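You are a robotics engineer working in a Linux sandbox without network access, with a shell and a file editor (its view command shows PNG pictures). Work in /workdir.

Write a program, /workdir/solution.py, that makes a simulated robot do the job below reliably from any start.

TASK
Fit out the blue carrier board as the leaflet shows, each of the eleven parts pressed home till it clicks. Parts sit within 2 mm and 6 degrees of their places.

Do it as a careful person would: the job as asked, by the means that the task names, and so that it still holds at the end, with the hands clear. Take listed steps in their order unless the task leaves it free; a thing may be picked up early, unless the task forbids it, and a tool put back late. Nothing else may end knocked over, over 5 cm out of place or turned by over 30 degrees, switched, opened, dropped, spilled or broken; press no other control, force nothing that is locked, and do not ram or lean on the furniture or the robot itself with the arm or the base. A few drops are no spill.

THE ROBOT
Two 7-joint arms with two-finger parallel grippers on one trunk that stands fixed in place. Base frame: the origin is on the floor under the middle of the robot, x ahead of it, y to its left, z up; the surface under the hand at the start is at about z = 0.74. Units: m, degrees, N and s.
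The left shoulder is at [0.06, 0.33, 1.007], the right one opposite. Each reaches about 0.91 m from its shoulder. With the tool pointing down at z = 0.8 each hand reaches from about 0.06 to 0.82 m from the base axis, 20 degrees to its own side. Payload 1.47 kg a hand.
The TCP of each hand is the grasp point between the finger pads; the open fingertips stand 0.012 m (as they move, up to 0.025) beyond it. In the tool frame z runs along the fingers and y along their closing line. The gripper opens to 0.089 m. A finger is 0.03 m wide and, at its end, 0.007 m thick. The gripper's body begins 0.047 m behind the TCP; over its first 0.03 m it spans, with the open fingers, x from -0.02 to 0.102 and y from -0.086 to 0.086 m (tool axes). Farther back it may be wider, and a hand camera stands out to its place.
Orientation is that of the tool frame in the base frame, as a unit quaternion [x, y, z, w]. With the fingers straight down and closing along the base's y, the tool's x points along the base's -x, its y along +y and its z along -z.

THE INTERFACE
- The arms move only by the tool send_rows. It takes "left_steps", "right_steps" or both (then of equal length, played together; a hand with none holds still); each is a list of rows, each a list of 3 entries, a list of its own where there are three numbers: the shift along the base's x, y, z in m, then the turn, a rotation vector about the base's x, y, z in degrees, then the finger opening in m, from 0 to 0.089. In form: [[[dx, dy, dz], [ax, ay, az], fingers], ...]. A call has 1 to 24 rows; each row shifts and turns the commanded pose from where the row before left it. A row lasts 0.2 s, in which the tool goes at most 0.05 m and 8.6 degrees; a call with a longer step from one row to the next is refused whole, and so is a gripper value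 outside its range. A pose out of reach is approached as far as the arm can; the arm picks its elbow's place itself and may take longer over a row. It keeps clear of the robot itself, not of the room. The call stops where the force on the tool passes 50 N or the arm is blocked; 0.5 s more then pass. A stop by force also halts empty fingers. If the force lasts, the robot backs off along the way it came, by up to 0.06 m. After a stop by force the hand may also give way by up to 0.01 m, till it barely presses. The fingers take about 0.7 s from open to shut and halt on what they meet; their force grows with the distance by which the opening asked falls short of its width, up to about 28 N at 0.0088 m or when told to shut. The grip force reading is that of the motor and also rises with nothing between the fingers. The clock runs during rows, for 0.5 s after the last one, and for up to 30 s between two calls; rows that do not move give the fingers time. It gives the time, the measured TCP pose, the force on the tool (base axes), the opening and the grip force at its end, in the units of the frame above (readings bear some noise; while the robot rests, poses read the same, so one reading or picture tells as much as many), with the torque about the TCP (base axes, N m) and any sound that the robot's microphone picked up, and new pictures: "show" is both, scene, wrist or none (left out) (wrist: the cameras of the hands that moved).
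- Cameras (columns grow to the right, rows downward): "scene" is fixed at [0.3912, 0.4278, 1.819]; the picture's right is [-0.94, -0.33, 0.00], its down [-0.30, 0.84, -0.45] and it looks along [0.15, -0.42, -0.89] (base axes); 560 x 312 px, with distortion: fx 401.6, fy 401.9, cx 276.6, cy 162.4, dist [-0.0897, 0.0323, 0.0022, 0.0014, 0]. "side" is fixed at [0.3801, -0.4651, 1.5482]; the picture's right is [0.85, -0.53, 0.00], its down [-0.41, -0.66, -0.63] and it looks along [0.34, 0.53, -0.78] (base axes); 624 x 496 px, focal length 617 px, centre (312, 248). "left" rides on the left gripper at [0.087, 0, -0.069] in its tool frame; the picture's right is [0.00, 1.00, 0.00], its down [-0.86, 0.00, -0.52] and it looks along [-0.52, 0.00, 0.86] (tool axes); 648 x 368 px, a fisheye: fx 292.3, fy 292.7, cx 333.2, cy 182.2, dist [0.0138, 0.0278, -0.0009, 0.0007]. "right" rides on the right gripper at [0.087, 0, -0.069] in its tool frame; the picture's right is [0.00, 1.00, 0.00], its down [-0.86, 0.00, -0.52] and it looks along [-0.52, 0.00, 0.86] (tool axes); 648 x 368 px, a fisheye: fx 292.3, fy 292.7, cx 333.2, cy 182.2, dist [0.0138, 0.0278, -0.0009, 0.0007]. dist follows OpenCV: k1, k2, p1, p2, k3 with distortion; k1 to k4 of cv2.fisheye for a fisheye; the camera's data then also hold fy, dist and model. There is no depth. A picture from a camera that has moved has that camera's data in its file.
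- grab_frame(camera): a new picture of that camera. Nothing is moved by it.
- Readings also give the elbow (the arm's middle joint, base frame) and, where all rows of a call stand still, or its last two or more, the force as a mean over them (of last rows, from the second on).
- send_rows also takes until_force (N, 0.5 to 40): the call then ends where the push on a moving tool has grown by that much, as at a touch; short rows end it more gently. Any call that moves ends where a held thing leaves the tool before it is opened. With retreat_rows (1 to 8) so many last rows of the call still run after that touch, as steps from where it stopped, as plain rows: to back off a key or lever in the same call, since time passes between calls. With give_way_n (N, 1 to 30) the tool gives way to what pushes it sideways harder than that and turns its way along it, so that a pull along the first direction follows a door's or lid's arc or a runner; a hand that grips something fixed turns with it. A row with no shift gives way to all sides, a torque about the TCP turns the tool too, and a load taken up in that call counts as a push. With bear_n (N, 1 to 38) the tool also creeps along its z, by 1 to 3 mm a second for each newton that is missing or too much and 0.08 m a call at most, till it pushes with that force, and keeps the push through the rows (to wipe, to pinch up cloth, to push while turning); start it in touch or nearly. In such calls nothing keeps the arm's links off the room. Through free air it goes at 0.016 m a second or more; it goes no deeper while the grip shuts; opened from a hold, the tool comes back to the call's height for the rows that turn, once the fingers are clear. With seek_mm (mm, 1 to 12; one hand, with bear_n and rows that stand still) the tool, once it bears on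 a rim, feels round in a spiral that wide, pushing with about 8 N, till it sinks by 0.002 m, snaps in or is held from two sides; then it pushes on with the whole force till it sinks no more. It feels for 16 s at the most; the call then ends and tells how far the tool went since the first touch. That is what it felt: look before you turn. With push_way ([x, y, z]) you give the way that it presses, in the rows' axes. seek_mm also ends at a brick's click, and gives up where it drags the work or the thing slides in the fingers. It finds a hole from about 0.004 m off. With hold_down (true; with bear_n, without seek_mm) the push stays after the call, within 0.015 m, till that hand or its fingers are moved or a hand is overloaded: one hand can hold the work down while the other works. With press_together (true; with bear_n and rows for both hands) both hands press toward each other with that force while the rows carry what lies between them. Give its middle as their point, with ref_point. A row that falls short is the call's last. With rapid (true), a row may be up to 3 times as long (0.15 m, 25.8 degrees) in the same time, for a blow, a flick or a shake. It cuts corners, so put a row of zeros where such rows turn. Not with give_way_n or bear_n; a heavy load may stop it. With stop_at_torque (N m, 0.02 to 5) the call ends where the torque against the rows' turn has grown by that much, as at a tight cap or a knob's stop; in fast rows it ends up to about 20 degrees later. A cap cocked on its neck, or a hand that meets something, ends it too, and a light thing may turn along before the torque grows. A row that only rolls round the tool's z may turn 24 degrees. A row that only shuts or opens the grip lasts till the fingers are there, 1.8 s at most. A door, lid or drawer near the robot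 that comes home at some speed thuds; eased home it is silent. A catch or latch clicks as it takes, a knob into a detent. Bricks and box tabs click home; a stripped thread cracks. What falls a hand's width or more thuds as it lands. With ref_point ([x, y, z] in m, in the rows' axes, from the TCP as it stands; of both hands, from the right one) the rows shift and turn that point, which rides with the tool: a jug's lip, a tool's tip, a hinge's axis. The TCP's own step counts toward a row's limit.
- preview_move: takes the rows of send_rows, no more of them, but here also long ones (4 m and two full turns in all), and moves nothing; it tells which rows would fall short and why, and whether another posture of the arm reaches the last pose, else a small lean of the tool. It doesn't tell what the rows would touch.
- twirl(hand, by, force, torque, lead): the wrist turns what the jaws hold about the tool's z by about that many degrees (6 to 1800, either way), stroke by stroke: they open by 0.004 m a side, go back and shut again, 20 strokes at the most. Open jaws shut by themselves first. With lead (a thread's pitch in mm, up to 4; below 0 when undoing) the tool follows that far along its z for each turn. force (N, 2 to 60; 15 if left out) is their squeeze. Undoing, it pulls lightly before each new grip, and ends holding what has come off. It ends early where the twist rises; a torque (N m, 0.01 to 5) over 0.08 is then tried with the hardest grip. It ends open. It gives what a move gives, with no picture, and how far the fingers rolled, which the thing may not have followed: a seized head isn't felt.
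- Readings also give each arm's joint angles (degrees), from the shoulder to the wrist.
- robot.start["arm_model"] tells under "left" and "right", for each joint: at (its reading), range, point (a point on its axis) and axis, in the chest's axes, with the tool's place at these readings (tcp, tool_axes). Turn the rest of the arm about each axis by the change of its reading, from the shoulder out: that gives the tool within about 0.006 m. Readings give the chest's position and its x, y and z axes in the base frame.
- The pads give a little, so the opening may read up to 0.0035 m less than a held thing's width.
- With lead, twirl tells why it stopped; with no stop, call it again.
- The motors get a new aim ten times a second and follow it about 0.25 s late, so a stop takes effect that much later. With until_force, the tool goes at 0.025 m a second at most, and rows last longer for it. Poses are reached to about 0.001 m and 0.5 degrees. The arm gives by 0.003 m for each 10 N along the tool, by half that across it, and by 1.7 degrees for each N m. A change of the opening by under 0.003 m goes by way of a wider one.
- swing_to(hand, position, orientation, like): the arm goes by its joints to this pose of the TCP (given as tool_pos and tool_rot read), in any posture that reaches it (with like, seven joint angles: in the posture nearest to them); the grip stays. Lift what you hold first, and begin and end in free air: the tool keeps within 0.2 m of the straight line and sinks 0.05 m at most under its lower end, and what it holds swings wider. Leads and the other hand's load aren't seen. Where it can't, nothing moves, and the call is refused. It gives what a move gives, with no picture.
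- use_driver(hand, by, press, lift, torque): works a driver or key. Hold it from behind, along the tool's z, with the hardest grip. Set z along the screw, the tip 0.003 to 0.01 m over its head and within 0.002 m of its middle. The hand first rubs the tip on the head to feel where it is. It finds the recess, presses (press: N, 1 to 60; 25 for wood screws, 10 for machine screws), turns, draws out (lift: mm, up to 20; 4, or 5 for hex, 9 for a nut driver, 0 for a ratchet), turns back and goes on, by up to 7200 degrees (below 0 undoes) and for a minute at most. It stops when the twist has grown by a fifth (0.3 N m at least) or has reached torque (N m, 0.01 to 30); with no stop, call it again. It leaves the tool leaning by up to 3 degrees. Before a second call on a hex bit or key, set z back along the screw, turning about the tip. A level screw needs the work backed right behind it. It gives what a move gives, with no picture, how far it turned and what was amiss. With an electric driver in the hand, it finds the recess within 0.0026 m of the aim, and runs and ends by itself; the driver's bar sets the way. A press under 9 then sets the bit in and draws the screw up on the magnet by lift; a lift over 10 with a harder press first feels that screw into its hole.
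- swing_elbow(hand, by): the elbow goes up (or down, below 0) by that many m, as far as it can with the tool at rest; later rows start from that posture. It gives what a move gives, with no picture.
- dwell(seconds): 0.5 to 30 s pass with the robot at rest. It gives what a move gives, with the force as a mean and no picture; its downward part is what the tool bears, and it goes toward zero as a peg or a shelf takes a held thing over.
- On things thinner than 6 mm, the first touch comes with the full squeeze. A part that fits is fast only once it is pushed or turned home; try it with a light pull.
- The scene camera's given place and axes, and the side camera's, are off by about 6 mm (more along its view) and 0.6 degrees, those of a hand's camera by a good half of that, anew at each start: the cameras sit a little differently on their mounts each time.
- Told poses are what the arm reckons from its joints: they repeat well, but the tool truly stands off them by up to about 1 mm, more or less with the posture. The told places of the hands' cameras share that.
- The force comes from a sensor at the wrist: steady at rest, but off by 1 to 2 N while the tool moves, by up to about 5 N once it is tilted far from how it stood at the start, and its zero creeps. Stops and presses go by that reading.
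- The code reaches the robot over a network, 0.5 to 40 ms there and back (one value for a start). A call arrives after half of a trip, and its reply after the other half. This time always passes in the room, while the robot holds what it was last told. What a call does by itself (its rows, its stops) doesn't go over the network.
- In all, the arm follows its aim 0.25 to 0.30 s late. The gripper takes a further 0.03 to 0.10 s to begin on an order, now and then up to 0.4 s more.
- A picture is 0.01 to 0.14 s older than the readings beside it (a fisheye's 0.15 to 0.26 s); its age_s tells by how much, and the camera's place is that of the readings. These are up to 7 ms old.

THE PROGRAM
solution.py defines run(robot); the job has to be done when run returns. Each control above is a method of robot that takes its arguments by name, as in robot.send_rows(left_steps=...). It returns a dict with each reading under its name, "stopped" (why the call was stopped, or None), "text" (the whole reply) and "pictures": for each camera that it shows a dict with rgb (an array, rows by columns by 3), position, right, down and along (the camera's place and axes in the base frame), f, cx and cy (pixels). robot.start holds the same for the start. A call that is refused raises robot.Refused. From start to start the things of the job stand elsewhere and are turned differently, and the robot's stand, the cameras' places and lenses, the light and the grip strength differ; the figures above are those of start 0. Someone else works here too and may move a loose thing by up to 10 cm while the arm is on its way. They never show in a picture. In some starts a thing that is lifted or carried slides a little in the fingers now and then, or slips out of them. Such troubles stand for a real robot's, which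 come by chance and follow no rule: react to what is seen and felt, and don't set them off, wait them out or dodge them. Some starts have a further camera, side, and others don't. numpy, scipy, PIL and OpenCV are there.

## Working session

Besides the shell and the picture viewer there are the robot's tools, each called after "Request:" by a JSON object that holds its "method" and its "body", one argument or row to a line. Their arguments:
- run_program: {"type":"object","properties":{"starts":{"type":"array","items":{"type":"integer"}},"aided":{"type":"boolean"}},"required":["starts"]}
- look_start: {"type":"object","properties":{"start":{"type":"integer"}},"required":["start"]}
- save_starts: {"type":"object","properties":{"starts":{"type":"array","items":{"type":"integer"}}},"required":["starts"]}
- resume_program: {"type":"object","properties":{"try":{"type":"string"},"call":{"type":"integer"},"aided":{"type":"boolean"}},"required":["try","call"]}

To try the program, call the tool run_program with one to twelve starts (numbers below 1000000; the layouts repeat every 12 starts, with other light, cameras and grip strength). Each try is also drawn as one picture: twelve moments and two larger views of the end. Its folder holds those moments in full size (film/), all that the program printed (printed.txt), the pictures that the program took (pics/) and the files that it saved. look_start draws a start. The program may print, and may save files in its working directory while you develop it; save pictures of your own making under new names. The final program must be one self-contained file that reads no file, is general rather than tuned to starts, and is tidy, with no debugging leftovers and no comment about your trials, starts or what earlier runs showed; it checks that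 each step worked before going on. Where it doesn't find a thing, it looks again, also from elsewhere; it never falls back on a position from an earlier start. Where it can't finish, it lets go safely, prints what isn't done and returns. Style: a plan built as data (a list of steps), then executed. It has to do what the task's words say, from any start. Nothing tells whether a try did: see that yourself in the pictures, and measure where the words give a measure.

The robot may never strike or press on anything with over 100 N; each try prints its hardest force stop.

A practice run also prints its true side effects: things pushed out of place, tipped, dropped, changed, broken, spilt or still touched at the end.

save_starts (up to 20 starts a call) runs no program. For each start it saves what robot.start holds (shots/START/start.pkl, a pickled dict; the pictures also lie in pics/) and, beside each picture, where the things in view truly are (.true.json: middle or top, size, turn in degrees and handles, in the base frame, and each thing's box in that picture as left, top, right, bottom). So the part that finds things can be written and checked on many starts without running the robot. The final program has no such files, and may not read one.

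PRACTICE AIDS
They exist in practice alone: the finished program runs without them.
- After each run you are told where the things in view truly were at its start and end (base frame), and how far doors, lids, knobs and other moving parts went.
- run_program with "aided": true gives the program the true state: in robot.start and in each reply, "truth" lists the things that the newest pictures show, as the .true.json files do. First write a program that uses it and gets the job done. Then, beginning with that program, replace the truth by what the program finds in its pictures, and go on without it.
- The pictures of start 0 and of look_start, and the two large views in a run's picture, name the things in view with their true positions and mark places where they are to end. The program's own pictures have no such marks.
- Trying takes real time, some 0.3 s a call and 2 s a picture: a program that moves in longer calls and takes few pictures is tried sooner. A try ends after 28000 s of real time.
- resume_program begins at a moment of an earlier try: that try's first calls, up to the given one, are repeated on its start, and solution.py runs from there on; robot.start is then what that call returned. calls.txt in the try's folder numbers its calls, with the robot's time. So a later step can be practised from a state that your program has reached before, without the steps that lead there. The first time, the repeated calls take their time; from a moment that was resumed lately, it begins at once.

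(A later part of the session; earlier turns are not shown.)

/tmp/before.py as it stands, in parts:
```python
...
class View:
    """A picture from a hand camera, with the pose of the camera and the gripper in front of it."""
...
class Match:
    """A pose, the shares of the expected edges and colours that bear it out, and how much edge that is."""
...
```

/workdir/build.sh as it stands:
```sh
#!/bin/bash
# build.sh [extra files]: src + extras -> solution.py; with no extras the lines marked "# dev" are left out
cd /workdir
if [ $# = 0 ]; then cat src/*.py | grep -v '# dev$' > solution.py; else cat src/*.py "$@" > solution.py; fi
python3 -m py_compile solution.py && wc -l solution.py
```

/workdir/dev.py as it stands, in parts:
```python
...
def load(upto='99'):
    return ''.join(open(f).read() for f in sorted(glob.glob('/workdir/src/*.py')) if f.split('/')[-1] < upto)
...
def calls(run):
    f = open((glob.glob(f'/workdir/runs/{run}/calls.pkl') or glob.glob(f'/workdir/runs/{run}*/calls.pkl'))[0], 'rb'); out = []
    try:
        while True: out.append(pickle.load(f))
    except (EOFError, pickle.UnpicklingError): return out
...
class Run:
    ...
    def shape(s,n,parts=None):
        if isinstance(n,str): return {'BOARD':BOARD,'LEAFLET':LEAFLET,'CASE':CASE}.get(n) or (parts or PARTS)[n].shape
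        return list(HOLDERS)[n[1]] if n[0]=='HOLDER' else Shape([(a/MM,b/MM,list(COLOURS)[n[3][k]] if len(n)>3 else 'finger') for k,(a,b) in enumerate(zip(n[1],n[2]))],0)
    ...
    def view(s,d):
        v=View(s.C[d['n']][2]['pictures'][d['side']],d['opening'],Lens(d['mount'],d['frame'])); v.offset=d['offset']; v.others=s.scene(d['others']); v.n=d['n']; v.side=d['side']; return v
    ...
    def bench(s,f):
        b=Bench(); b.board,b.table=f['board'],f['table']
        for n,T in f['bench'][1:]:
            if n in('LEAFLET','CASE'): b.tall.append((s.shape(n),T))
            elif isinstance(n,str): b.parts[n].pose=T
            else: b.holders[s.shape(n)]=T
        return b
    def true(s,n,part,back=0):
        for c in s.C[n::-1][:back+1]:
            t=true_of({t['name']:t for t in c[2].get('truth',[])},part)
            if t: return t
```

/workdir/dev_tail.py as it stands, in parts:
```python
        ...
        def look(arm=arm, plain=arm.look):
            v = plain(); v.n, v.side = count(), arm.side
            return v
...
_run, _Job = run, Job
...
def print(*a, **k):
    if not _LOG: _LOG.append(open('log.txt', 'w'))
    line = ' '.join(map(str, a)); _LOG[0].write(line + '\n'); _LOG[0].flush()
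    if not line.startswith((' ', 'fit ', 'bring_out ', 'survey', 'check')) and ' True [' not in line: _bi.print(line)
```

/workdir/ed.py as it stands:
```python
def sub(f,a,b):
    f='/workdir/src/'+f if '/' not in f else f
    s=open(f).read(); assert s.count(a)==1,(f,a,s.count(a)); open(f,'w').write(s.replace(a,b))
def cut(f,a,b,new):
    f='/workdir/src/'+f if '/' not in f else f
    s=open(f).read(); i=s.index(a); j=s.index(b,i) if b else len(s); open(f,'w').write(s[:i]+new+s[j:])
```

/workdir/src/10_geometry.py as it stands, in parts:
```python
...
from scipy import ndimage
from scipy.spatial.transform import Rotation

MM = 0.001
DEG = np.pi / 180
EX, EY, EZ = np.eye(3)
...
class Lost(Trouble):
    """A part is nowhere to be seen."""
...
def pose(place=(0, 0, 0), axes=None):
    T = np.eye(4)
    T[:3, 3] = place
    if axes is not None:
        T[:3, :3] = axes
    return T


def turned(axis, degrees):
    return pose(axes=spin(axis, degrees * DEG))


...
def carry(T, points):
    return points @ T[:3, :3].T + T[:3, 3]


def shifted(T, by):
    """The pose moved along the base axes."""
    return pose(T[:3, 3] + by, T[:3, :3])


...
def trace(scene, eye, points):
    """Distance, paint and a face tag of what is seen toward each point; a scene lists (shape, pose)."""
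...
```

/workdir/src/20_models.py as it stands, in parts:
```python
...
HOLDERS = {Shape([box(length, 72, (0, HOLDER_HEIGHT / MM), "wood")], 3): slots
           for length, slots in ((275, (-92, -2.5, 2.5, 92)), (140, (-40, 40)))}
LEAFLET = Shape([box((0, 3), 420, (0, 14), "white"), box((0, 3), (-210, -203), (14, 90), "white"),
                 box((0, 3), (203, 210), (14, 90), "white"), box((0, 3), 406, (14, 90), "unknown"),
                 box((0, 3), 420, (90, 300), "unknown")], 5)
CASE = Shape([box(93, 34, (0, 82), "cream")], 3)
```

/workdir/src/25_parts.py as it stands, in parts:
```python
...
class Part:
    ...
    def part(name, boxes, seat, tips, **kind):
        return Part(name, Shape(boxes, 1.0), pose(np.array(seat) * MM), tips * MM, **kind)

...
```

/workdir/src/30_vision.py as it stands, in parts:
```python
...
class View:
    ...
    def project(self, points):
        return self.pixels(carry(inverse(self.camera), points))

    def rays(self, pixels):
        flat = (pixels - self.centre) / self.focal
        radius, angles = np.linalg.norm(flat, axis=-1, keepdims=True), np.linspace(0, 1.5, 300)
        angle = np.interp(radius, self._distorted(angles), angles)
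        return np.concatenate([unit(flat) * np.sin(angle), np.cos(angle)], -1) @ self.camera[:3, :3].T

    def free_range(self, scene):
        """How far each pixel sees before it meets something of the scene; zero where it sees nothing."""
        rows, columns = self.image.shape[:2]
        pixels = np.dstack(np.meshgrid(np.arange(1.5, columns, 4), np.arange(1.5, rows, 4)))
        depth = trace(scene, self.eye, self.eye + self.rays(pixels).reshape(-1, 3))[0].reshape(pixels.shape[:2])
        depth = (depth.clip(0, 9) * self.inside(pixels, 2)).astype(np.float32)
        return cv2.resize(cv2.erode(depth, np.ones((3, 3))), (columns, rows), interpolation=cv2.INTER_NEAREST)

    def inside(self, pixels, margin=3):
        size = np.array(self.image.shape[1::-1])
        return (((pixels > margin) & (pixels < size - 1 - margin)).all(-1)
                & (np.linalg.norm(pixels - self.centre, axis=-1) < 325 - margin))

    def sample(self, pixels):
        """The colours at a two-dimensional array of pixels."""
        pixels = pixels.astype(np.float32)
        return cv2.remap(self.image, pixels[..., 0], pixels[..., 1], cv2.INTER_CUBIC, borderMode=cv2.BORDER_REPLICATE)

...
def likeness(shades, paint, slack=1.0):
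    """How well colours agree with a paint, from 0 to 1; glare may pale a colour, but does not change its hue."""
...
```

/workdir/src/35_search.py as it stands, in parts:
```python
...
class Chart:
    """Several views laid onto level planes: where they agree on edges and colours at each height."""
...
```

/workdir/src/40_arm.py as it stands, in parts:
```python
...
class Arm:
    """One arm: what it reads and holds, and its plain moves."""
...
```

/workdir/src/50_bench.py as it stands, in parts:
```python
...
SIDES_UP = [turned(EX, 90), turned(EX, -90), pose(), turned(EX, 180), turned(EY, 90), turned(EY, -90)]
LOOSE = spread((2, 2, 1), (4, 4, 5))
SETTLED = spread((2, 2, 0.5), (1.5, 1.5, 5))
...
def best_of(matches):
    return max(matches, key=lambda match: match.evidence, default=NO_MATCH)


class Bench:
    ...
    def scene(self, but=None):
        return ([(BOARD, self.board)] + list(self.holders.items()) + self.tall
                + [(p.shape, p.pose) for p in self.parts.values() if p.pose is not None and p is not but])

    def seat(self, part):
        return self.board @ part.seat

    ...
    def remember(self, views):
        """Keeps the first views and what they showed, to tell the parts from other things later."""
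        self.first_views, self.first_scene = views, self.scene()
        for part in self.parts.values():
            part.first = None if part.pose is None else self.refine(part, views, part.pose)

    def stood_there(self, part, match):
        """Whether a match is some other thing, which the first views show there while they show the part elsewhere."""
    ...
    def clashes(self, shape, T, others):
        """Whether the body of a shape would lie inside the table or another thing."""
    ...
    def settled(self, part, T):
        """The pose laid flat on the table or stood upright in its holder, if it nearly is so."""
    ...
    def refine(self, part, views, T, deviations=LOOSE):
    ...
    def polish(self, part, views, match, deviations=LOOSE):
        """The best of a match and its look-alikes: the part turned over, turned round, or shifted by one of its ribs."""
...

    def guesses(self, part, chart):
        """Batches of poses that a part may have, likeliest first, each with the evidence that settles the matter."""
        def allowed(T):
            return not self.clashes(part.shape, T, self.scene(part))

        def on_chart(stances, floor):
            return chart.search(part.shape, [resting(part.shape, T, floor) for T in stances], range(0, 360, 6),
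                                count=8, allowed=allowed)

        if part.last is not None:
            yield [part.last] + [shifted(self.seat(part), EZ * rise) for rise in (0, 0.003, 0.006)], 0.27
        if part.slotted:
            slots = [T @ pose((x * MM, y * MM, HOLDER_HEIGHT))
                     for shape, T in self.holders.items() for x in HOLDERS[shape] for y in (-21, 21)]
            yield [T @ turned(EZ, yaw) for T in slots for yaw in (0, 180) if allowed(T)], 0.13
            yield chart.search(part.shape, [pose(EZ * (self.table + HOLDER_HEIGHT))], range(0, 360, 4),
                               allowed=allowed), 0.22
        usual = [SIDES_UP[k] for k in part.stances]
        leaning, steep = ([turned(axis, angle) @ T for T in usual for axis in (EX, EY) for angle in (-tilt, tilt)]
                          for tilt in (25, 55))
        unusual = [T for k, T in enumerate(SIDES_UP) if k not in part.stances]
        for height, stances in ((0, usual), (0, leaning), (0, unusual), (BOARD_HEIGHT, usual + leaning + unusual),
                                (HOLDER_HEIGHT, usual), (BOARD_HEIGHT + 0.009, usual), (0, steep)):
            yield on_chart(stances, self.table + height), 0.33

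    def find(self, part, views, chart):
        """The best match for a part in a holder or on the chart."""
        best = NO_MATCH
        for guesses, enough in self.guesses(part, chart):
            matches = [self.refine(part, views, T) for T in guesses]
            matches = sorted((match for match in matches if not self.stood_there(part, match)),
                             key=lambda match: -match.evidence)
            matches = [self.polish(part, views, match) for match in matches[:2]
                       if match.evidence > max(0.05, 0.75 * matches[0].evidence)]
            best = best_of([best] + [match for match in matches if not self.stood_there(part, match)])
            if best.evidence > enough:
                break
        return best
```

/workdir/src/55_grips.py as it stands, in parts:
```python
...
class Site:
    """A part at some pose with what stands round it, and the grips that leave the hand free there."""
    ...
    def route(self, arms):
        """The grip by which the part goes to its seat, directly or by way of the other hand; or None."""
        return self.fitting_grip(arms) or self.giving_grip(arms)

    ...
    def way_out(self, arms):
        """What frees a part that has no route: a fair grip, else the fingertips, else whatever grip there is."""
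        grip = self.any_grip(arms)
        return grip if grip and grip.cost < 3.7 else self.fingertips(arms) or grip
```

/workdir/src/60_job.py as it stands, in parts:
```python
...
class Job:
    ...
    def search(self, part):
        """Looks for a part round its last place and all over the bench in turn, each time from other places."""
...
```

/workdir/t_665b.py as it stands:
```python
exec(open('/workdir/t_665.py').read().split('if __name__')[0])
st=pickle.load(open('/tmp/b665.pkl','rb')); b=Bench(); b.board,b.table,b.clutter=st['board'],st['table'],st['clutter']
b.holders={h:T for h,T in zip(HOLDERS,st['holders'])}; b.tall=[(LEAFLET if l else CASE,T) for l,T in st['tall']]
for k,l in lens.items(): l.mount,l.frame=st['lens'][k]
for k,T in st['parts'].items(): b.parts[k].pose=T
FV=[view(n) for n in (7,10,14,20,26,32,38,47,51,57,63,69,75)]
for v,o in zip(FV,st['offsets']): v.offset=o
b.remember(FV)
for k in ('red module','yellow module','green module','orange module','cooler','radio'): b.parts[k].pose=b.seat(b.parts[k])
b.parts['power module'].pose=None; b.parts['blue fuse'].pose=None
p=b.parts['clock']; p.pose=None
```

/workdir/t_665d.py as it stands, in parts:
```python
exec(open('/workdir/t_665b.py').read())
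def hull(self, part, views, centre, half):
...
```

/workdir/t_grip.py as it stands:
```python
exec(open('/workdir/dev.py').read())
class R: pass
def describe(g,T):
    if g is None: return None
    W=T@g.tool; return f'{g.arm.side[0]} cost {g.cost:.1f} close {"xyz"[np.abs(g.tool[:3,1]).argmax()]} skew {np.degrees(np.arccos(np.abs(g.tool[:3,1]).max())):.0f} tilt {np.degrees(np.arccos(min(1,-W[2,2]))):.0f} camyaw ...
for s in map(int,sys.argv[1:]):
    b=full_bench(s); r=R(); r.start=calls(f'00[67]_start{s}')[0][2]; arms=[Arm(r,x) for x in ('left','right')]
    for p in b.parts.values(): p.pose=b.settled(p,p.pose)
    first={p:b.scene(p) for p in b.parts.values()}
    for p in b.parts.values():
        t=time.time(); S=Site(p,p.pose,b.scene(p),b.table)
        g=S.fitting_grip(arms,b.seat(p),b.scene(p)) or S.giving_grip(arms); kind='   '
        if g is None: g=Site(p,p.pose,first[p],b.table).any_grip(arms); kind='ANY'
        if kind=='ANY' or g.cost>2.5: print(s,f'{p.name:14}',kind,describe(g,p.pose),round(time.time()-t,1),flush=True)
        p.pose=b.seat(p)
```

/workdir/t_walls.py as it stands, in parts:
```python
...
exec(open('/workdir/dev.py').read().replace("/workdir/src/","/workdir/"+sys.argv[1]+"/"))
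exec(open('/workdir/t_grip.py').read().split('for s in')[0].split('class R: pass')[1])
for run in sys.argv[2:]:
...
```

View /workdir/v/a.png

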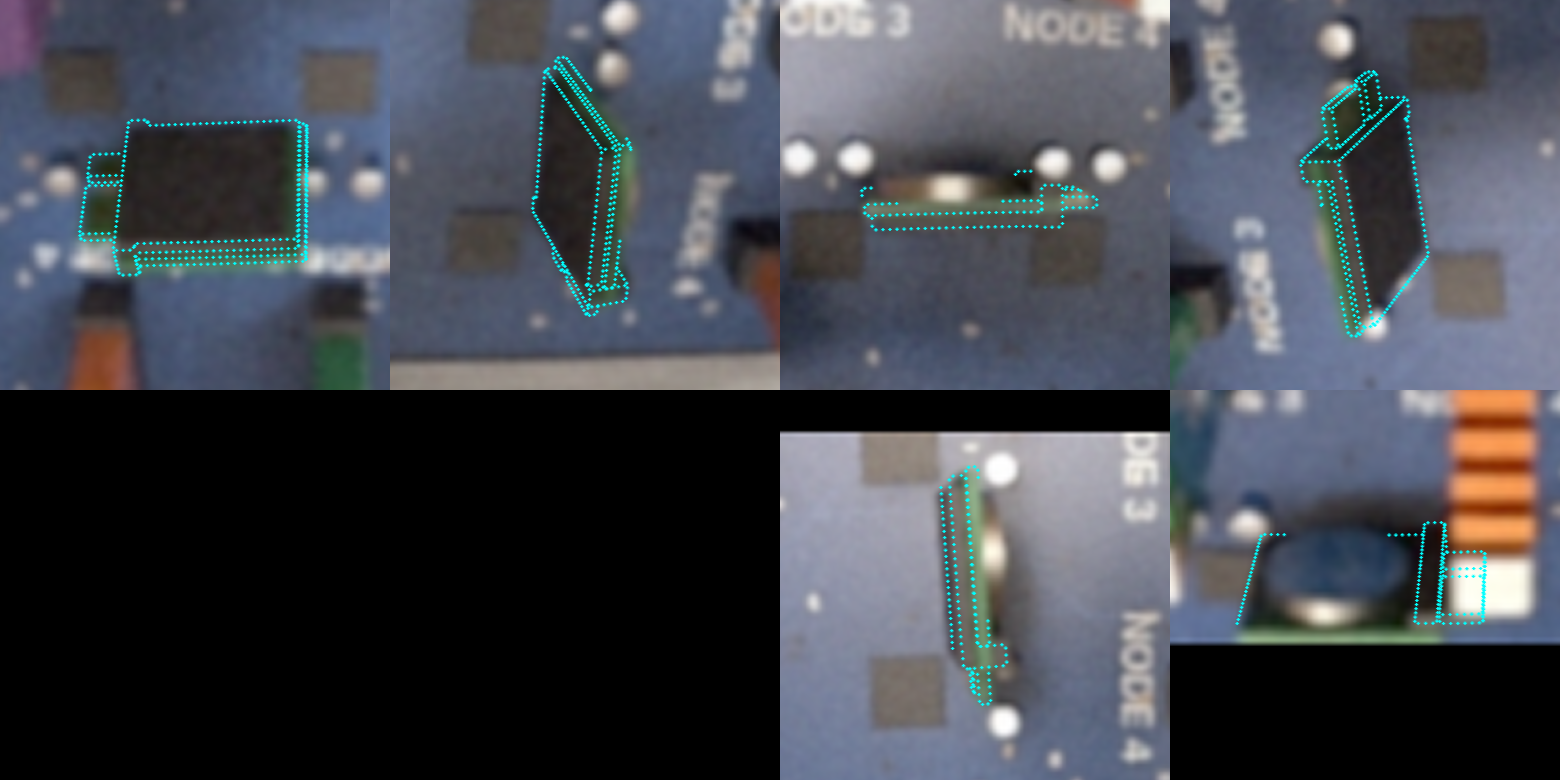

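```bash
cd /workdir && cat > /tmp/e2.py <<'EOF'
import sys; sys.path.insert(0,'/workdir')
from ed import sub, cut
V='/workdir/src/30_vision.py'; B='/workdir/src/50_bench.py'
sub(V,'''    def free_range(self, scene):
        """How far each pixel sees before it meets something of the scene; zero where it sees nothing."""
        rows, columns = self.image.shape[:2]
        pixels = np.dstack(np.meshgrid(np.arange(1.5, columns, 4), np.arange(1.5, rows, 4)))
        depth = trace(scene, self.eye, self.eye + self.rays(pixels).reshape(-1, 3))[0].reshape(pixels.shape[:2])
        depth = (depth.clip(0, 9) * self.inside(pixels, 2)).astype(np.float32)
        return cv2.resize(cv2.erode(depth, np.ones((3, 3))), (columns, rows), interpolation=cv2.INTER_NEAREST)
''','''    def render(self, scene, step):
        """A grid of pixels, with the range and the paint of what each should show of a scene."""
        pixels = np.dstack(np.meshgrid(*(np.arange((step - 1) / 2, size, step) for size in self.image.shape[1::-1])))
        depth, paint, _ = trace(scene, self.eye, self.eye + self.rays(pixels).reshape(-1, 3))
        return pixels, depth.clip(0, 9).reshape(pixels.shape[:2]), paint.reshape(pixels.shape[:2])

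    def free_range(self, scene):
        """How far each pixel sees before it meets something of the scene; zero where it sees nothing."""
        pixels, depth, _ = self.render(scene, 4)
        depth = (depth * self.inside(pixels, 2)).astype(np.float32)
        return cv2.resize(cv2.erode(depth, np.ones((3, 3))), self.image.shape[1::-1], interpolation=cv2.INTER_NEAREST)

    def vote(self, points, paints, scene):
        """Above zero for points that show in one of the paints where the scene has another; zero for hidden points."""
        pixels, depth, due = self.render(self.scene + scene, 2)
        shades, at = self.shades(self.sample(pixels)), self.project(points)
        odd = np.max([likeness(shades, paint, 1.3) for paint in paints], 0) - likeness(shades, due, 1.3)
        odd, depth = (ndimage.map_coordinates(layer, at.T[::-1] / 2, order=0) for layer in (odd, depth))
        shown = self.inside(at) & (depth > np.linalg.norm(points - self.eye, axis=1) + 2 * MM)
        return shown * np.select([odd > 0.15, odd < -0.15], [1.0, -2.0], -0.7)
''')
sub(B,'''LOOSE = spread''','''TUMBLED = [turned(EX, tilt) @ turned(EZ, roll) for tilt in range(0, 181, 15)
           for roll in np.linspace(0, 360, max(1, round(24 * np.sin(tilt * DEG))), endpoint=False)]
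LOOSE = spread''')
sub(B,'''    def guesses(self, part, chart):
''','''    def strays(self, part, views, chart, count=2):
        """The middles of the biggest lumps of a part's colours that are neither known nor in the first views."""
        paints, cell = set(part.shape.paint), 3 * MM
        ticks = [np.arange(low, low + size * chart.cell, cell) for low, size in zip(chart.low, chart.size)]
        grid = np.stack(np.meshgrid(*ticks, self.table + cell * np.arange(1, 21), indexing="ij"), -1)
        votes = sum(view.vote(grid.reshape(-1, 3), paints, self.scene(part)) for view in views).reshape(grid.shape[:3])
        points, votes = grid[votes > 1.5], votes[votes > 1.5]
        new = sum((view.vote(points, paints, self.first_scene) for view in self.first_views), np.zeros(len(points))) < 1
        points, votes = points[new], votes[new]
        for _ in range(count):
            if len(points):
                lump = max(KDTree(points).query_ball_point(points[np.argsort(-votes)[:3000]], part.shape.radius),
                           key=lambda near: votes[near].sum())
                yield np.average(points[lump], 0, votes[lump] ** 2)
                points, votes = np.delete(points, lump, 0), np.delete(votes, lump)

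    def guesses(self, part, views, chart):
''')
sub(B,'''            yield on_chart(stances, self.table + height), 0.33
''','''            yield on_chart(stances, self.table + height), 0.33
        for place in self.strays(part, views, chart):
            close_up = Chart(views, self.scene(part), place, part.shape.radius + 0.012, chart.cell)
            yield close_up.search(part.shape, [shifted(T, place - carry(T, part.shape.middle)) for T in TUMBLED],
                                  range(0, 360, 10), count=20, allowed=allowed), 0.22
''')
sub(B,'self.guesses(part, chart)','self.guesses(part, views, chart)')
sub('/workdir/src/10_geometry.py','''from scipy.spatial.transform''','''from scipy.spatial import KDTree
from scipy.spatial.transform''')
EOF
python3 /tmp/e2.py; cat > t_665f.py <<'EOF'
exec(open('/workdir/t_665b.py').read())
exec(open('/workdir/t_grip.py').read().split('for s in')[0].split('class R: pass')[1])
r=type('R',(),{})(); r.start=calls('023_start317')[0][2]; arms=[Arm(r,x) for x in ('left','right')]
for ns,c,h in (((410,415,421,426),(0.54,-0.11),0.15),((433,438,443,448,453,462,467,472,477,483),(0.557,-0.09),0.4)):
    views=[view(n) for n in ns]; t=time.time()
    chart=Chart(views,b.scene(),np.array(c),h,1.25*MM)
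    print(list(b.strays(p,views,chart)),time.time()-t)
    m=b.find(p,views,chart); print(round(m.evidence,2),round(m.edges,2),round(m.colour,2),carry(m.pose,p.shape.middle),m.pose[2,:3],time.time()-t)
    T=b.settled(p,m.pose); g=Site(p,T,b.scene(p),b).route(arms); print('route',g and g.purpose,describe(g,T))
    g=Site(p,T,b.scene(p),b).way_out(arms); print('out',g and g.purpose,describe(g,T))
EOF
timeout 570 python3 t_665f.py; sed -n 60,140p dev.py
```

```text
[array([ 0.5922, -0.1317,  0.7725]), array([ 0.6371, -0.0735,  0.7898])] 2.7522027492523193
0.23 0.49 0.6 [ 0.5914 -0.1322  0.7722] [-0.9858  0.164  -0.0359] 34.949946641922
route hand_over r cost 1.7 close y skew 0 tilt 10 camyaw 93 w 7/21 tcp [-34.   -0.4  -6. ]
out put_down r cost 0.8 close y skew 0 tilt 10 camyaw 93 w 7/21 tcp [-35.7  -0.4  14. ]
[array([ 0.5913, -0.1346,  0.7738]), array([ 0.6516, -0.0589,  0.7859])] 6.8920323848724365
0.27 0.54 0.59 [ 0.5912 -0.133   0.7726] [-0.9731  0.1943  0.1239] 74.24562215805054
route None None
out put_down r cost 0.9 close y skew 0 tilt 13 camyaw 92 w 7/21 tcp [-32.9  -0.4  23. ]
    except (EOFError, pickle.UnpicklingError): return out
def truth(s):
    T = {}
    for f in glob.glob(f'/workdir/shots/{s}/pics/*.true.json'):
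        for t in json.load(open(f))['things']: T[t['name']] = t
    return T
def fit_pose(views, S, T, dev=spread(3,6), reaches=(8,5,3,2,1.5), rounds=2, scene=None):
    for r in range(rounds):
        ols=[Outline(v,S,T,v.scene+(scene or [])) for v in views]; C=[inverse(v.camera) for v in views]
        p=adjust(ols,lambda p:[c@nudged(T,p) for c in C],np.zeros(6),dev,reaches if r==0 else reaches[-2:])
        T=nudged(T,p)
    s=sum(o.support(c@T) for o,c in zip(ols,C))
    return T,s[0]/s[1]
def best_pose(views,S,t,lying,scene=None):
    out=[]
    for k in range(4):
        for f in ((1,-1) if lying else (0,)):
            R=spin(EZ,(t['yaw']+90*k)*DEG)@spin(EX,f*90*DEG)
            T=pose(np.array(t['centre'])-R@S.middle,R)
            out.append(fit_pose(views,S,T,scene=scene)+(k,f))
    return sorted(out,key=lambda o:-o[1])
def views_of(run):
    C=calls(run); M={'left':Lens(),'right':Lens()}; vs=[]; last=C[0][2]
    for i,c in enumerate(C):
        if c[0]=='grab_frame':
            side=c[1]['camera']; v=View(c[2]['pictures'][side],last[side+'_grip_width'],M[side]); v.side=side; v.call=i
            v.reading=pose(last[side+'_tool_pos'],Rotation.from_quat(last[side+'_tool_rot']).as_matrix()); vs.append(v)
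        elif isinstance(c[2],dict) and 'left_tool_pos' in c[2]: last=c[2]
    return vs
def survey(s): return views_of(f'00[67]_start{s}')
def true_of(T,name):
    k={'cooler':'copper chip cooler','radio':'purple radio stick','clock':'clock card','relay':'grey relay'}.get(name,name.replace(' module',' node module') if name!='power module' else name)
    return T.get(k)
def all_truth(s):
    T=truth(s)
    for c in calls(f'00[67]_start{s}'):
        for t in c[2].get('truth',[]): T[t['name']]=t
    return T
def bench_of(s):
    L,offs,B,table,H=pickle.load(open('/workdir/cal_all.pkl','rb'))[s]; vs=survey(s); b=Bench(); b.board,b.table,b.holders=B,table,dict(zip(HOLDERS,H))
    for v,o in zip(vs,offs): v.offset=o; v.lens.mount,v.lens.frame=L[v.side=='right']
    return b,vs
def full_bench(s):
    L,offs,B,table,H=pickle.load(open('/workdir/cal_all.pkl','rb'))[s]; b=Bench(); b.board,b.table,b.holders=B,table,dict(zip(HOLDERS,H))
    P,tall=pickle.load(open(f'/workdir/ref/found{s}.pkl','rb')); b.tall=[(LEAFLET if l else CASE,T) for l,T in tall]
    for k,T in P.items(): b.parts[k].pose=T
    return b
def topview(items,centre=(0.62,0),k=800,size=(420,520),label=''):
    im=np.full((size[0],size[1],3),200,np.uint8); cols=list(COLOURS.values()); polys=[]
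    for s,T in items:
        for c,p in zip(carry(T,s.corners).reshape(-1,8,3),s.paint): polys.append((c[:,2].max(),c,cols[p]))
    for _,c,col in sorted(polys,key=lambda e:e[0]):
        q=np.column_stack([size[1]/2-(c[:,1]-centre[1])*k,size[0]/2-(c[:,0]-centre[0])*k])
        cv2.fillConvexPoly(im,cv2.convexHull((q*16).astype(np.int32)),col,cv2.LINE_AA,4)
    cv2.putText(im,label,(5,20),0,0.6,(0,0,0),2); return im
PARTS=make_parts()
class Run:
    def __init__(s,run):
        s.dir=glob.glob(f'/workdir/runs/{run}*')[0]; s.all=calls(run); s.C=[c for c in s.all if isinstance(c[2],dict)]; s.F=[]
        try:
            f=open(s.dir+'/fits.pkl','rb')
            while True: s.F.append(pickle.load(f))
        except (EOFError,FileNotFoundError,pickle.UnpicklingError): pass
    def shape(s,n,parts=None):
        if isinstance(n,str): return {'BOARD':BOARD,'LEAFLET':LEAFLET,'CASE':CASE}.get(n) or (parts or PARTS)[n].shape
        return list(HOLDERS)[n[1]] if n[0]=='HOLDER' else Shape([(a/MM,b/MM,list(COLOURS)[n[3][k]] if len(n)>3 else 'finger') for k,(a,b) in enumerate(zip(n[1],n[2]))],0)
    def scene(s,L,parts=None): return [(s.shape(n,parts),T) for n,T in L]
    def view(s,d):
        v=View(s.C[d['n']][2]['pictures'][d['side']],d['opening'],Lens(d['mount'],d['frame'])); v.offset=d['offset']; v.others=s.scene(d['others']); v.n=d['n']; v.side=d['side']; return v
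    def views(s,f): return [s.view(d) for d in f['views']]
    def bench(s,f):
        b=Bench(); b.board,b.table=f['board'],f['table']
        for n,T in f['bench'][1:]:
            if n in('LEAFLET','CASE'): b.tall.append((s.shape(n),T))
            elif isinstance(n,str): b.parts[n].pose=T
            else: b.holders[s.shape(n)]=T
        return b
    def true(s,n,part,back=0):
        for c in s.C[n::-1][:back+1]:
            t=true_of({t['name']:t for t in c[2].get('truth',[])},part)
            if t: return t
```

```bash
cd /workdir && cat > t_finds.py <<'EOF'
exec(open('/workdir/dev.py').read())
for run in sys.argv[2:]:
    R=Run(run); F=[f for f in R.F if f['kind']=='find']; n0=F[0]['n']
    f1=[f for f in R.F if f['n']>n0][0]; fv=R.views(F[0]); done=0
    for f in F:
        if f['n']==n0: continue
        old=Match(f['got'],f['edges'],f['colour'],1)
        if old.merit>0.4 or done>=int(sys.argv[1]): continue
        done+=1
        b=R.bench(f1); p=b.parts[f['part']]; b.first_views,b.first_scene=fv,b.scene(); p.first=None if p.pose is None else b.refine(p,fv,p.pose)
        b2=R.bench(f)
        for k,q in b.parts.items(): q.pose=b2.parts[k].pose
        views=R.views(f); low,size,cell=f['chart']; chart=type('C',(),dict(low=low,size=size,cell=cell))
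        t=time.time(); out=[]
        oe=b.refine(p,views,f['got']).evidence if f['got'] is not None else 0
        for place in b.strays(p,views,chart):
            cu=Chart(views,b.scene(p),place,p.shape.radius+0.012,cell)
            G=cu.search(p.shape,[shifted(T,place-carry(T,p.shape.middle)) for T in TUMBLED],range(0,360,10),count=20,allowed=lambda T: not b.clashes(p.shape,T,b.scene(p)))
            M=sorted((m for m in (b.refine(p,views,T) for T in G) if not b.stood_there(p,m)),key=lambda m:-m.evidence)
            M=[b.polish(p,views,m) for m in M[:2] if m.evidence>max(0.05,0.75*M[0].evidence)]
            m=best_of([m for m in M if not b.stood_there(p,m)])
            out.append(f'{place.round(3)} {m.evidence:.2f} '+('' if m.pose is None else str(m.pose[2,:3].round(2))))
        tr=R.true(f['n'],p.name,40)
        print(run,f['n'],p.name,len(views),'true',tr and tr['centre'],'| old',f'{oe:.2f}',None if f['got'] is None else (carry(f['got'],p.shape.middle).round(3),f['got'][2,:3].round(2)),'| new',out,round(time.time()-t),flush=True)
EOF
ls -d runs/021*; (timeout 420 python3 t_finds.py 7 021_start116 021_start111 > /tmp/f1.txt 2>&1 &); timeout 420 python3 t_finds.py 3 027_start547 022_start209 027_start540 027_start541 027_start544 027_start545 027_start548 023_start312 023_start316 023_start323 > /tmp/f2.txt 2>&1; sleep 2; cat /tmp/f1.txt /tmp/f2.txt | sed 's/array//g'
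```

```text
runs/021_start111
runs/021_start116
021_start116 200 yellow module 4 true [0.578, 0.066, 0.757] | old 0.30 (([0.578, 0.066, 0.753]), ([ 0.01, -0.88, -0.48])) | new ['[0.577 0.066 0.758] 0.24 [-0.02 -0.91 -0.42]', '[0.606 0.036 0.778] 0.10 [-0.01 -0.01 -1.  ]'] 30
021_start116 328 green module 4 true [0.704, 0.124, 0.758] | old 0.42 (([0.704, 0.124, 0.757]), ([ 0.  , -1.  ,  0.02])) | new ['[0.704 0.124 0.769] 0.14 [-0.46 -0.88 -0.11]', '[ 0.661 -0.006  0.79 ] 0.00 '] 23
027_start547 103 power module 4 true None | old 0.43 (([ 0.38 , -0.003,  0.744]), ([ 0.  ,  1.  , -0.04])) | new ['[ 0.241 -0.027  0.794] 0.00 ', '[ 0.242 -0.081  0.794] 0.08 [0.02 0.85 0.53]'] 14
027_start547 486 blue fuse 4 true None | old 0.36 (([ 0.377, -0.003,  0.742]), ([ 0.03, -1.  ,  0.04])) | new ['[0.378 0.001 0.746] 0.36 [ 0.05 -1.    0.07]', '[0.485 0.076 0.787] 0.00 '] 14
027_start547 578 red fuse 4 true None | old 0.00 None | new ['[0.509 0.04  0.778] 0.05 [ 0.71  0.1  -0.7 ]', '[0.556 0.033 0.772] 0.09 [-0.51 -0.05 -0.86]'] 11
022_start209 100 power module 4 true None | old 0.38 (([0.417, 0.037, 0.746]), ([-0.01, -1.  , -0.01])) | new ['[0.412 0.034 0.751] 0.38 [ 0.   -1.   -0.02]', '[0.509 0.065 0.761] 0.00 '] 22
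Traceback (most recent call last):
  File "/workdir/t_finds.py", line 16, in <module>
    for place in b.strays(p,views,chart):
                 ~~~~~~~~^^^^^^^^^^^^^^^
  File "src", line 1267, in strays
AttributeError: 'int' object has no attribute 'reshape'
```

```bash
cd /workdir && pkill -f t_finds.py; python3 - <<'EOF'
from ed import cut
cut('/workdir/src/50_bench.py','''    def strays(self''','''    def guesses(self''','''    def strays(self, part, views, chart):
        """The middles of the two biggest lumps of a part's colours that are neither known nor in the first views."""
        def tally(voters, scene):
            return sum((view.vote(points, set(part.shape.paint), scene) for view in voters), np.zeros(len(points)))

        ticks = [np.arange(low, low + size * chart.cell, 3 * MM) for low, size in zip(chart.low, chart.size)]
        points = np.stack(np.meshgrid(*ticks, self.table + np.arange(3, 61, 3) * MM), -1).reshape(-1, 3)
        votes = tally(views, self.scene(part))
        points, votes = points[votes > 1.5], votes[votes > 1.5]
        lump = tally(self.first_views, self.first_scene) > 1
        for _ in range(2):
            points, votes = np.delete(points, lump, 0), np.delete(votes, lump)
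            if len(points):
                lump = max(KDTree(points).query_ball_point(points[np.argsort(-votes)[:3000]], part.shape.radius),
                           key=lambda near: votes[near].sum())
                yield np.average(points[lump], 0, votes[lump] ** 2)

''')
EOF
sed -n '/def strays/,/def find(/p' src/50_bench.py
```

```text
    def strays(self, part, views, chart):
        """The middles of the two biggest lumps of a part's colours that are neither known nor in the first views."""
        def tally(voters, scene):
            return sum((view.vote(points, set(part.shape.paint), scene) for view in voters), np.zeros(len(points)))

        ticks = [np.arange(low, low + size * chart.cell, 3 * MM) for low, size in zip(chart.low, chart.size)]
        points = np.stack(np.meshgrid(*ticks, self.table + np.arange(3, 61, 3) * MM), -1).reshape(-1, 3)
        votes = tally(views, self.scene(part))
        points, votes = points[votes > 1.5], votes[votes > 1.5]
        lump = tally(self.first_views, self.first_scene) > 1
        for _ in range(2):
            points, votes = np.delete(points, lump, 0), np.delete(votes, lump)
            if len(points):
                lump = max(KDTree(points).query_ball_point(points[np.argsort(-votes)[:3000]], part.shape.radius),
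                           key=lambda near: votes[near].sum())
                yield np.average(points[lump], 0, votes[lump] ** 2)

    def guesses(self, part, views, chart):
        """Batches of poses that a part may have, likeliest first, each with the evidence that settles the matter."""
        def allowed(T):
            return not self.clashes(part.shape, T, self.scene(part))

        def on_chart(stances, floor):
            return chart.search(part.shape, [resting(part.shape, T, floor) for T in stances], range(0, 360, 6),
                                count=8, allowed=allowed)

        if part.last is not None:
            yield [part.last] + [shifted(self.seat(part), EZ * rise) for rise in (0, 0.003, 0.006)], 0.27
        if part.slotted:
            slots = [T @ pose((x * MM, y * MM, HOLDER_HEIGHT))
                     for shape, T in self.holders.items() for x in HOLDERS[shape] for y in (-21, 21)]
            yield [T @ turned(EZ, yaw) for T in slots for yaw in (0, 180) if allowed(T)], 0.13
            yield chart.search(part.shape, [pose(EZ * (self.table + HOLDER_HEIGHT))], range(0, 360, 4),
                               allowed=allowed), 0.22
        usual = [SIDES_UP[k] for k in part.stances]
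        leaning, steep = ([turned(axis, angle) @ T for T in usual for axis in (EX, EY) for angle in (-tilt, tilt)]
                          for tilt in (25, 55))
        unusual = [T for k, T in enumerate(SIDES_UP) if k not in part.stances]
        for height, stances in ((0, usual), (0, leaning), (0, unusual), (BOARD_HEIGHT, usual + leaning + unusual),
                                (HOLDER_HEIGHT, usual), (BOARD_HEIGHT + 0.009, usual), (0, steep)):
            yield on_chart(stances, self.table + height), 0.33
        for place in self.strays(part, views, chart):
            close_up = Chart(views, self.scene(part), place, part.shape.radius + 0.012, chart.cell)
            yield close_up.search(part.shape, [shifted(T, place - carry(T, part.shape.middle)) for T in TUMBLED],
                                  range(0, 360, 10), count=20, allowed=allowed), 0.22

    def find(self, part, views, chart):
```

```bash
cd /workdir && python3 - <<'EOF'
from ed import cut, sub
B='/workdir/src/50_bench.py'
cut(B,'''        lump = tally(self.first_views''','''    def guesses(self''','''        votes *= tally(self.first_views, self.first_scene) < 1
        for _ in range(3):
            if votes.any():
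                lump = max(KDTree(points).query_ball_point(points[np.argsort(-votes)[:3000]], part.shape.radius),
                           key=lambda near: votes[near].sum())
                yield np.average(points[lump], 0, votes[lump] ** 2)
                votes[lump] = 0

''')
sub(B,'the two biggest lumps','the biggest lumps')
EOF
cat > /tmp/t0.py <<'EOF'
exec(open('/workdir/t_665b.py').read())
chart=Chart([],b.scene(),np.array([0.5,0]),0.15,1.25*MM); print(list(b.strays(p,[],chart)))
EOF
python3 /tmp/t0.py; (timeout 400 python3 t_finds.py 9 021_start116 021_start111 > /tmp/f1.txt 2>&1 &); timeout 400 python3 t_finds.py 4 022_start209 027_start540 027_start541 027_start544 027_start545 027_start548 023_start312 023_start316 023_start323 > /tmp/f2.txt 2>&1; sleep 2; cat /tmp/f1.txt /tmp/f2.txt | sed 's/array//g'
```

```text
[]
021_start116 200 yellow module 4 true [0.578, 0.066, 0.757] | old 0.30 (([0.578, 0.066, 0.753]), ([ 0.01, -0.88, -0.48])) | new ['[0.577 0.066 0.758] 0.24 [-0.02 -0.91 -0.42]', '[0.606 0.036 0.778] 0.10 [-0.01 -0.01 -1.  ]', '[ 0.535 -0.058  0.772] 0.00 '] 40
021_start116 328 green module 4 true [0.704, 0.124, 0.758] | old 0.42 (([0.704, 0.124, 0.757]), ([ 0.  , -1.  ,  0.02])) | new ['[0.704 0.124 0.769] 0.14 [-0.46 -0.88 -0.11]', '[ 0.661 -0.006  0.79 ] 0.00 ', '[0.6   0.165 0.75 ] 0.00 '] 31
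021_start116 359 green module 4 true [0.704, 0.124, 0.758] | old 0.43 (([0.704, 0.124, 0.757]), ([-0.  , -1.  ,  0.02])) | new ['[0.704 0.123 0.769] 0.15 [ 0.39 -0.92 -0.  ]', '[ 0.661 -0.007  0.791] 0.00 ', '[0.599 0.165 0.749] 0.00 '] 33
021_start116 405 green module 9 true [0.704, 0.124, 0.758] | old 0.45 (([0.704, 0.124, 0.757]), ([ 0.  , -1.  ,  0.01])) | new ['[0.703 0.122 0.764] 0.21 [ 0.02 -1.    0.06]', '[ 0.546 -0.301  0.773] 0.00 ', '[0.603 0.176 0.752] 0.00 '] 40
021_start116 405 clock 9 true [0.637, -0.192, 0.765] | old 0.22 (([ 0.636, -0.192,  0.764]), ([ 0.01, -0.02,  1.  ])) | new ['[ 0.546 -0.302  0.771] 0.00 ', '[ 0.636 -0.191  0.768] 0.16 [-0.   -0.11  0.99]', '[ 0.278 -0.04   0.789] 0.08 [-0.01 -0.58  0.81]'] 26
021_start116 405 radio 9 true [0.631, -0.233, 0.767] | old 0.26 (([ 0.63 , -0.233,  0.765]), ([-0.  , -0.01,  1.  ])) | new ['[ 0.631 -0.235  0.775] 0.27 [-0.05  0.01  1.  ]', '[ 0.641 -0.021  0.795] 0.00 ', '[ 0.532 -0.061  0.766] 0.00 '] 25
021_start116 501 orange module 4 true [0.669, -0.038, 0.779] | old 0.00 None | new ['[ 0.68  -0.043  0.784] 0.22 [0.   0.51 0.86]', '[0.638 0.08  0.757] 0.08 [ 0.02 -0.6  -0.8 ]', '[ 0.619 -0.023  0.781] 0.00 '] 36
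021_start116 549 orange module 9 true [0.669, -0.038, 0.779] | old 0.10 (([0.729, 0.132, 0.757]), ([-0.04,  1.  , -0.  ])) | new ['[ 0.544 -0.294  0.773] 0.00 ', '[ 0.67  -0.031  0.784] 0.09 [-0.12  0.52 -0.84]', '[0.603 0.179 0.752] 0.00 '] 36
022_start209 100 power module 4 true None | old 0.38 (([0.417, 0.037, 0.746]), ([-0.01, -1.  , -0.01])) | new ['[0.412 0.034 0.751] 0.38 [ 0.   -1.   -0.02]', '[0.509 0.065 0.761] 0.00 ', '[0.55  0.068 0.758] 0.00 '] 28
022_start209 120 blue fuse 0 true None | old 0.00 None | new [] 2
022_start209 166 yellow module 9 true None | old 0.33 (([0.622, 0.096, 0.77 ]), ([ 0.01, -0.  ,  1.  ])) | new ['[0.628 0.102 0.775] 0.33 [ 0.01 -0.01  1.  ]', '[0.711 0.102 0.763] 0.00 ', '[ 0.548 -0.347  0.771] 0.00 '] 31
022_start209 166 clock 9 true None | old 0.18 (([ 0.669, -0.232,  0.764]), ([ 0.  , -0.01,  1.  ])) | new ['[ 0.232 -0.089  0.789] 0.00 ', '[ 0.537 -0.348  0.777] 0.00 ', '[ 0.541 -0.474  0.775] 0.05 [ 0.99 -0.09 -0.05]'] 22
027_start540 97 power module 4 true None | old 0.48 (([ 0.435, -0.023,  0.742]), ([ 0.01,  1.  , -0.03])) | new ['[ 0.296 -0.118  0.795] 0.00 ', '[ 0.542 -0.172  0.794] 0.00 ', '[0.536 0.058 0.773] 0.05 [-0.42  0.33  0.85]'] 22
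027_start545 100 power module 4 true None | old 0.41 (([0.417, 0.037, 0.746]), ([-0.02, -1.  , -0.01])) | new ['[0.41  0.033 0.752] 0.42 [-0.01 -1.   -0.02]', '[ 0.471 -0.054  0.766] 0.00 ', '[ 0.532 -0.056  0.772] 0.00 '] 33
027_start545 140 blue fuse 4 true None | old 0.38 (([0.418, 0.121, 0.742]), ([ 0.01, -1.  ,  0.02])) | new ['[0.411 0.119 0.745] 0.41 [0.04 1.   0.07]', '[ 0.504 -0.008  0.765] 0.00 ', '[ 0.524 -0.011  0.79 ] 0.15 [0.03 0.1  0.99]'] 15
023_start312 357 relay 4 true None | old 0.39 (([0.423, 0.079, 0.746]), ([ 0.01,  1.  , -0.05])) | new ['[0.545 0.158 0.766] 0.00 ', '[0.412 0.072 0.748] 0.39 [ 0.01  1.   -0.05]', '[0.529 0.17  0.79 ] 0.00 '] 17
023_start323 357 relay 4 true None | old 0.41 (([0.45 , 0.132, 0.746]), ([ 0.02,  1.  , -0.08])) | new ['[0.524 0.112 0.771] 0.00 ', '[0.499 0.117 0.77 ] 0.00 ', '[0.541 0.106 0.762] 0.00 '] 17
023_start323 455 power module 4 true None | old 0.44 (([0.667, 0.194, 0.75 ]), ([-0.03, -0.93,  0.37])) | new ['[0.66  0.192 0.754] 0.44 [-0.03 -0.93  0.36]', '[0.625 0.209 0.755] 0.00 ', '[0.618 0.254 0.757] 0.00 '] 27
023_start323 490 power module 4 true None | old 0.38 (([0.663, 0.174, 0.751]), ([-0.02, -0.95, -0.31])) | new ['[0.658 0.174 0.754] 0.38 [-0.03 -0.96 -0.3 ]', '[0.626 0.204 0.762] 0.00 ', '[0.611 0.253 0.757] 0.00 '] 26
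023_start323 522 power module 4 true None | old 0.42 (([0.376, 0.057, 0.745]), ([-0.02, -1.  ,  0.  ])) | new ['[ 0.229 -0.031  0.79 ] 0.00 ', '[0.37  0.057 0.751] 0.43 [-0.03 -1.    0.02]', '[0.228 0.026 0.792] 0.00 '] 29
```

```bash
cd /workdir; grep -n grab_frame runs/029_start665/calls.txt | awk '{print $1}' | cut -d: -f2 | tr '\n' ' ' | cut -c1-400; echo; ls runs/029_start665/pics | grep png | grep -v ^000 | cut -c1-3 | tr '\n' ' ' | cut -c1-400; echo; sed -n 352,382p runs/029_start665/calls.txt | tr '\n' ';'; python3 -c "
import json
for n in ('391_right','394_right'):
    print(json.load(open(f'runs/029_start665/pics/{n}.json'))['position'])"
```

```text
6 9 12 17 22 27 32 40 43 48 53 58 63 69 85 90 95 100 108 126 131 136 141 146 154 174 182 190 210 218 226 246 254 262 282 290 298 317 325 333 352 355 370 375 380 385 391 396 401 406 411 419 424 429 434 439 445 450 455 460 465 468 473 478 483 491 496 501 506 511 517 522 527 532 539 544 549 554 559 564 569 574 579 587 592 597 602 607 613 618 623 628 633 636 641 646 651 659 664 669 674 679 685 690 695

007 010 014 020 026 032 038 047 051 057 063 069 075 082 102 108 113 119 128 149 155 160 166 171 180 202 211 219 241 249 258 279 288 296 317 326 334 354 363 371 391 394 410 415 421 426 433 438 443 448 453 462 467 472 477 483 490 495 500 505 511 514 519 524 529 538 543 548 553 558 565 570 575 580 588 593 598 603 609 614 619 624 629 637 643 648 653 658 665 670 675 680 685 689 694 699 704 712 717 722 

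352 477.1 s grab_frame;353 479.0 s send_rows;354 480.0 s dwell;355 480.0 s grab_frame;356 481.3 s send_rows;357 484.3 s send_rows;358 485.3 s dwell;359 486.5 s send_rows;360 488.3 s send_rows;361 490.5 s send_rows;362 492.0 s dwell;363 493.5 s dwell;364 494.5 s send_rows;365 495.9 s send_rows;366 497.2 s send_rows;367 501.4 s swing_to;368 502.4 s send_rows;369 503.4 s dwell;370 503.4 s grab_frame;371 504.3 s send_rows;372 506.8 s swing_to;373 507.7 s send_rows;374 508.8 s dwell;375 508.8 s grab_frame;376 509.6 s send_rows;377 512.1 s swing_to;378 513.0 s send_rows;379 514.1 s dwell;380 514.1 s grab_frame;381 514.9 s send_rows;382 517.4 s swing_to;[0.6249, -0.1516, 0.9336]
[0.7548, -0.2294, 0.9145]
```

```bash
cd /workdir && cat > dev_665.py <<'EOF'


import glob as _g, json as _j
PLAN = [("setup",), ("fit", "clock")]
def setup(self):
    st = _pickle.load(open('/workdir/ref/b665.pkl', 'rb')); b = self.bench
    b.board, b.table, b.clutter = st['board'], st['table'], st['clutter']
    b.holders = {h: T for h, T in zip(HOLDERS, st['holders'])}; b.tall = [(LEAFLET if l else CASE, T) for l, T in st['tall']]
    lens = {a.side: a.lens for a in self.arms}
    for k, l in lens.items(): l.mount, l.frame = st['lens'][k]
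    for k, T in st['parts'].items(): b.parts[k].pose = T
    FV = []
    for n, o in zip((7,10,14,20,26,32,38,47,51,57,63,69,75), st['offsets']):
        f = _g.glob(f'/workdir/runs/029_start665/pics/{n:03d}_*.png')[0]; p = _j.load(open(f[:-3] + 'json')); p['rgb'] = np.ascontiguousarray(cv2.imread(f)[..., ::-1])
        v = View(p, 0.0889, lens[f.split('_')[-1][:-4]]); v.offset = o; v.n = 0; v.side = 'left'; FV.append(v)
    b.remember(FV)
    for k in ('red module','yellow module','green module','orange module','cooler','radio'):
        p = b.parts[k]; p.pose = b.seat(p); p.home = p.clicked = True
    for k, at, yaw in (('power module', (0.417, 0.038, 0.746), -1), ('blue fuse', (0.44, 0.066, 0.743), -21)):
        p = b.parts[k]; T = turned(EZ, yaw) @ turned(EX, 90); p.pose = shifted(T, np.array(at) - carry(T, p.shape.middle))
    p = b.parts['clock']; p.pose = None; p.last = shifted(b.seat(p), EZ * 0.02)
    for a in self.arms: a.asked = a.opening; a.offsets = []
    for a in self.arms: a.offsets = [np.zeros(3)]; a.look(); a.offsets = a.offsets[1:]
    self.recover(p, False)
_Job.setup = setup
_rec = _Job.recover; _n = [0]
def recover(self, part, afresh):
    _n[0] += 1
    if _n[0] > 5: raise Lost('enough')
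    return _rec(self, part, afresh)
_Job.recover = recover
EOF
cp /tmp/b665.pkl ref/b665.pkl; pkill -f t_finds.py; ./build.sh dev_tail.py dev_665.py; cat /tmp/f1.txt | tail -n +9 | sed 's/array//g'
```

```text
2091 solution.py
021_start116 549 clock 9 true [0.637, -0.192, 0.765] | old 0.24 (([ 0.636, -0.192,  0.763]), ([ 0.01, -0.03,  1.  ])) | new ['[ 0.546 -0.304  0.772] 0.00 ', '[ 0.239 -0.067  0.786] 0.09 [-0.38 -0.89  0.24]', '[ 0.635 -0.191  0.768] 0.25 [ 0.01 -0.02  1.  ]'] 22
```

Request:
{"method": "resume_program", "body": {
  "try": "029_start665",
  "call": 364,
  "aided": true
}}

```text
start 665: the program ran to its end; ended at 742 s after 159 calls; force stops 0; side effects: none; picture: runs/030_start665/film.png
truly, at the start (base frame, m): red node module middle [0.717, 0.053, 0.77], turned -90.0 degrees; yellow node module middle [0.622, 0.095, 0.77], turned -90.0 degrees; green node module middle [0.717, 0.095, 0.77], turned -90.0 degrees; orange node module middle [0.622, 0.053, 0.77], turned -90.0 degrees; clock card middle [0.669, -0.233, 0.765], turned -87.0 degrees; purple radio stick middle [0.671, -0.274, 0.767], turned -87.0 degrees; power module middle [0.585, 0.022, 0.752], turned -90.0 degrees; grey relay middle [0.35, -0.014, 0.748], turned 105.0 degrees; red fuse middle [0.396, -0.253, 0.743], turned 23.0 degrees; blue fuse middle [0.738, -0.078, 0.743], turned 151.0 degrees; copper chip cooler middle [0.433, -0.057, 0.749], turned -113.0 degrees; yellow patch lead middle [0.53, 0.183, 0.743]; red patch lead middle [0.529, 0.267, 0.743]; yellow patch plug middle [0.621, 0.161, 0.746], turned -90.0 degrees; yellow patch plug middle [0.621, 0.204, 0.746], turned -90.0 degrees; module holder middle [0.624, 0.074, 0.747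], turned -90.0 degrees
truly, at the end (base frame, m): red node module middle [0.657, -0.03, 0.786], turned -90.0 degrees; yellow node module middle [0.657, -0.07, 0.786], turned -90.0 degrees; green node module middle [0.657, -0.11, 0.787], turned -90.0 degrees; orange node module middle [0.657, -0.15, 0.786], turned -90.0 degrees; clock card middle [0.54, -0.11, 0.781], turned -90.0 degrees; purple radio stick middle [0.54, -0.15, 0.784], turned -90.0 degrees; power module middle [0.417, 0.038, 0.746], turned -91.0 degrees; grey relay middle [0.35, -0.014, 0.748], turned 105.0 degrees; red fuse middle [0.396, -0.253, 0.743], turned 23.0 degrees; blue fuse middle [0.44, 0.066, 0.743], turned -111.0 degrees; copper chip cooler middle [0.537, -0.064, 0.771], turned -90.0 degrees; green patch lead middle [0.529, 0.438, 0.743]; green deck middle [0.527, -0.532, 0.757], turned -92.0 degrees; yellow deck middle [0.527, -0.38, 0.757], turned -93.0 degrees; blue patch lead middle [0.529, 0.352, 0.743]; red patch lead middle [0.529, 0.267, 0.743]
setup
clock: 0.22 False [ 0.5917 -0.1434  0.7726]
clock: 0.23 False [ 0.5878 -0.1307  0.7592]
All eleven parts are home.
```

```bash
cd /workdir; grep -v "^     " runs/030_start665/log.txt
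```

```text
setup
  [call 0 t 0 real 0]
fit clock
  [call 7 t 503 real 13]
clock: 0.22 False [ 0.5917 -0.1434  0.7726]
clock: 0.23 False [ 0.5878 -0.1307  0.7592]
clock: 0.22 True [ 0.5915 -0.1432  0.7728]
  seen from above: 0.54 0.63 0.58 0.53 [  0.4  -2.5  -0.3  -6.9 178.3   6.1]
  right grip hand_over 2.3 play 4 [-0.6  0.  -0.4  0.1  0.1  0. ]
  width 6.8 7.2 [ 1.  -0.2 -1.1]
  in the giving hand: 0.55 0.41 [ 0.3  0.3 -3.1  0.1 -0.4  0.1]
  left grip press_home 0.6 play 7 [ 0.5  0.2 -0.6 -0.2  0.2 -0. ]
  width 6.8 7.2 [-1.5  0.6  0. ]
  face on: 0.45 0.46 [ 0.7 -0.2  0.4  2.  -0.2  0.1]
  aim: board 0.69 [-0.4 -0.2  0.4  0.  -0.  -0.1]
  clock seated: 0.52 0.35 [ 0.  -0.1 -0.4 -0.9  1.1 -0. ]
All eleven parts are home.
```

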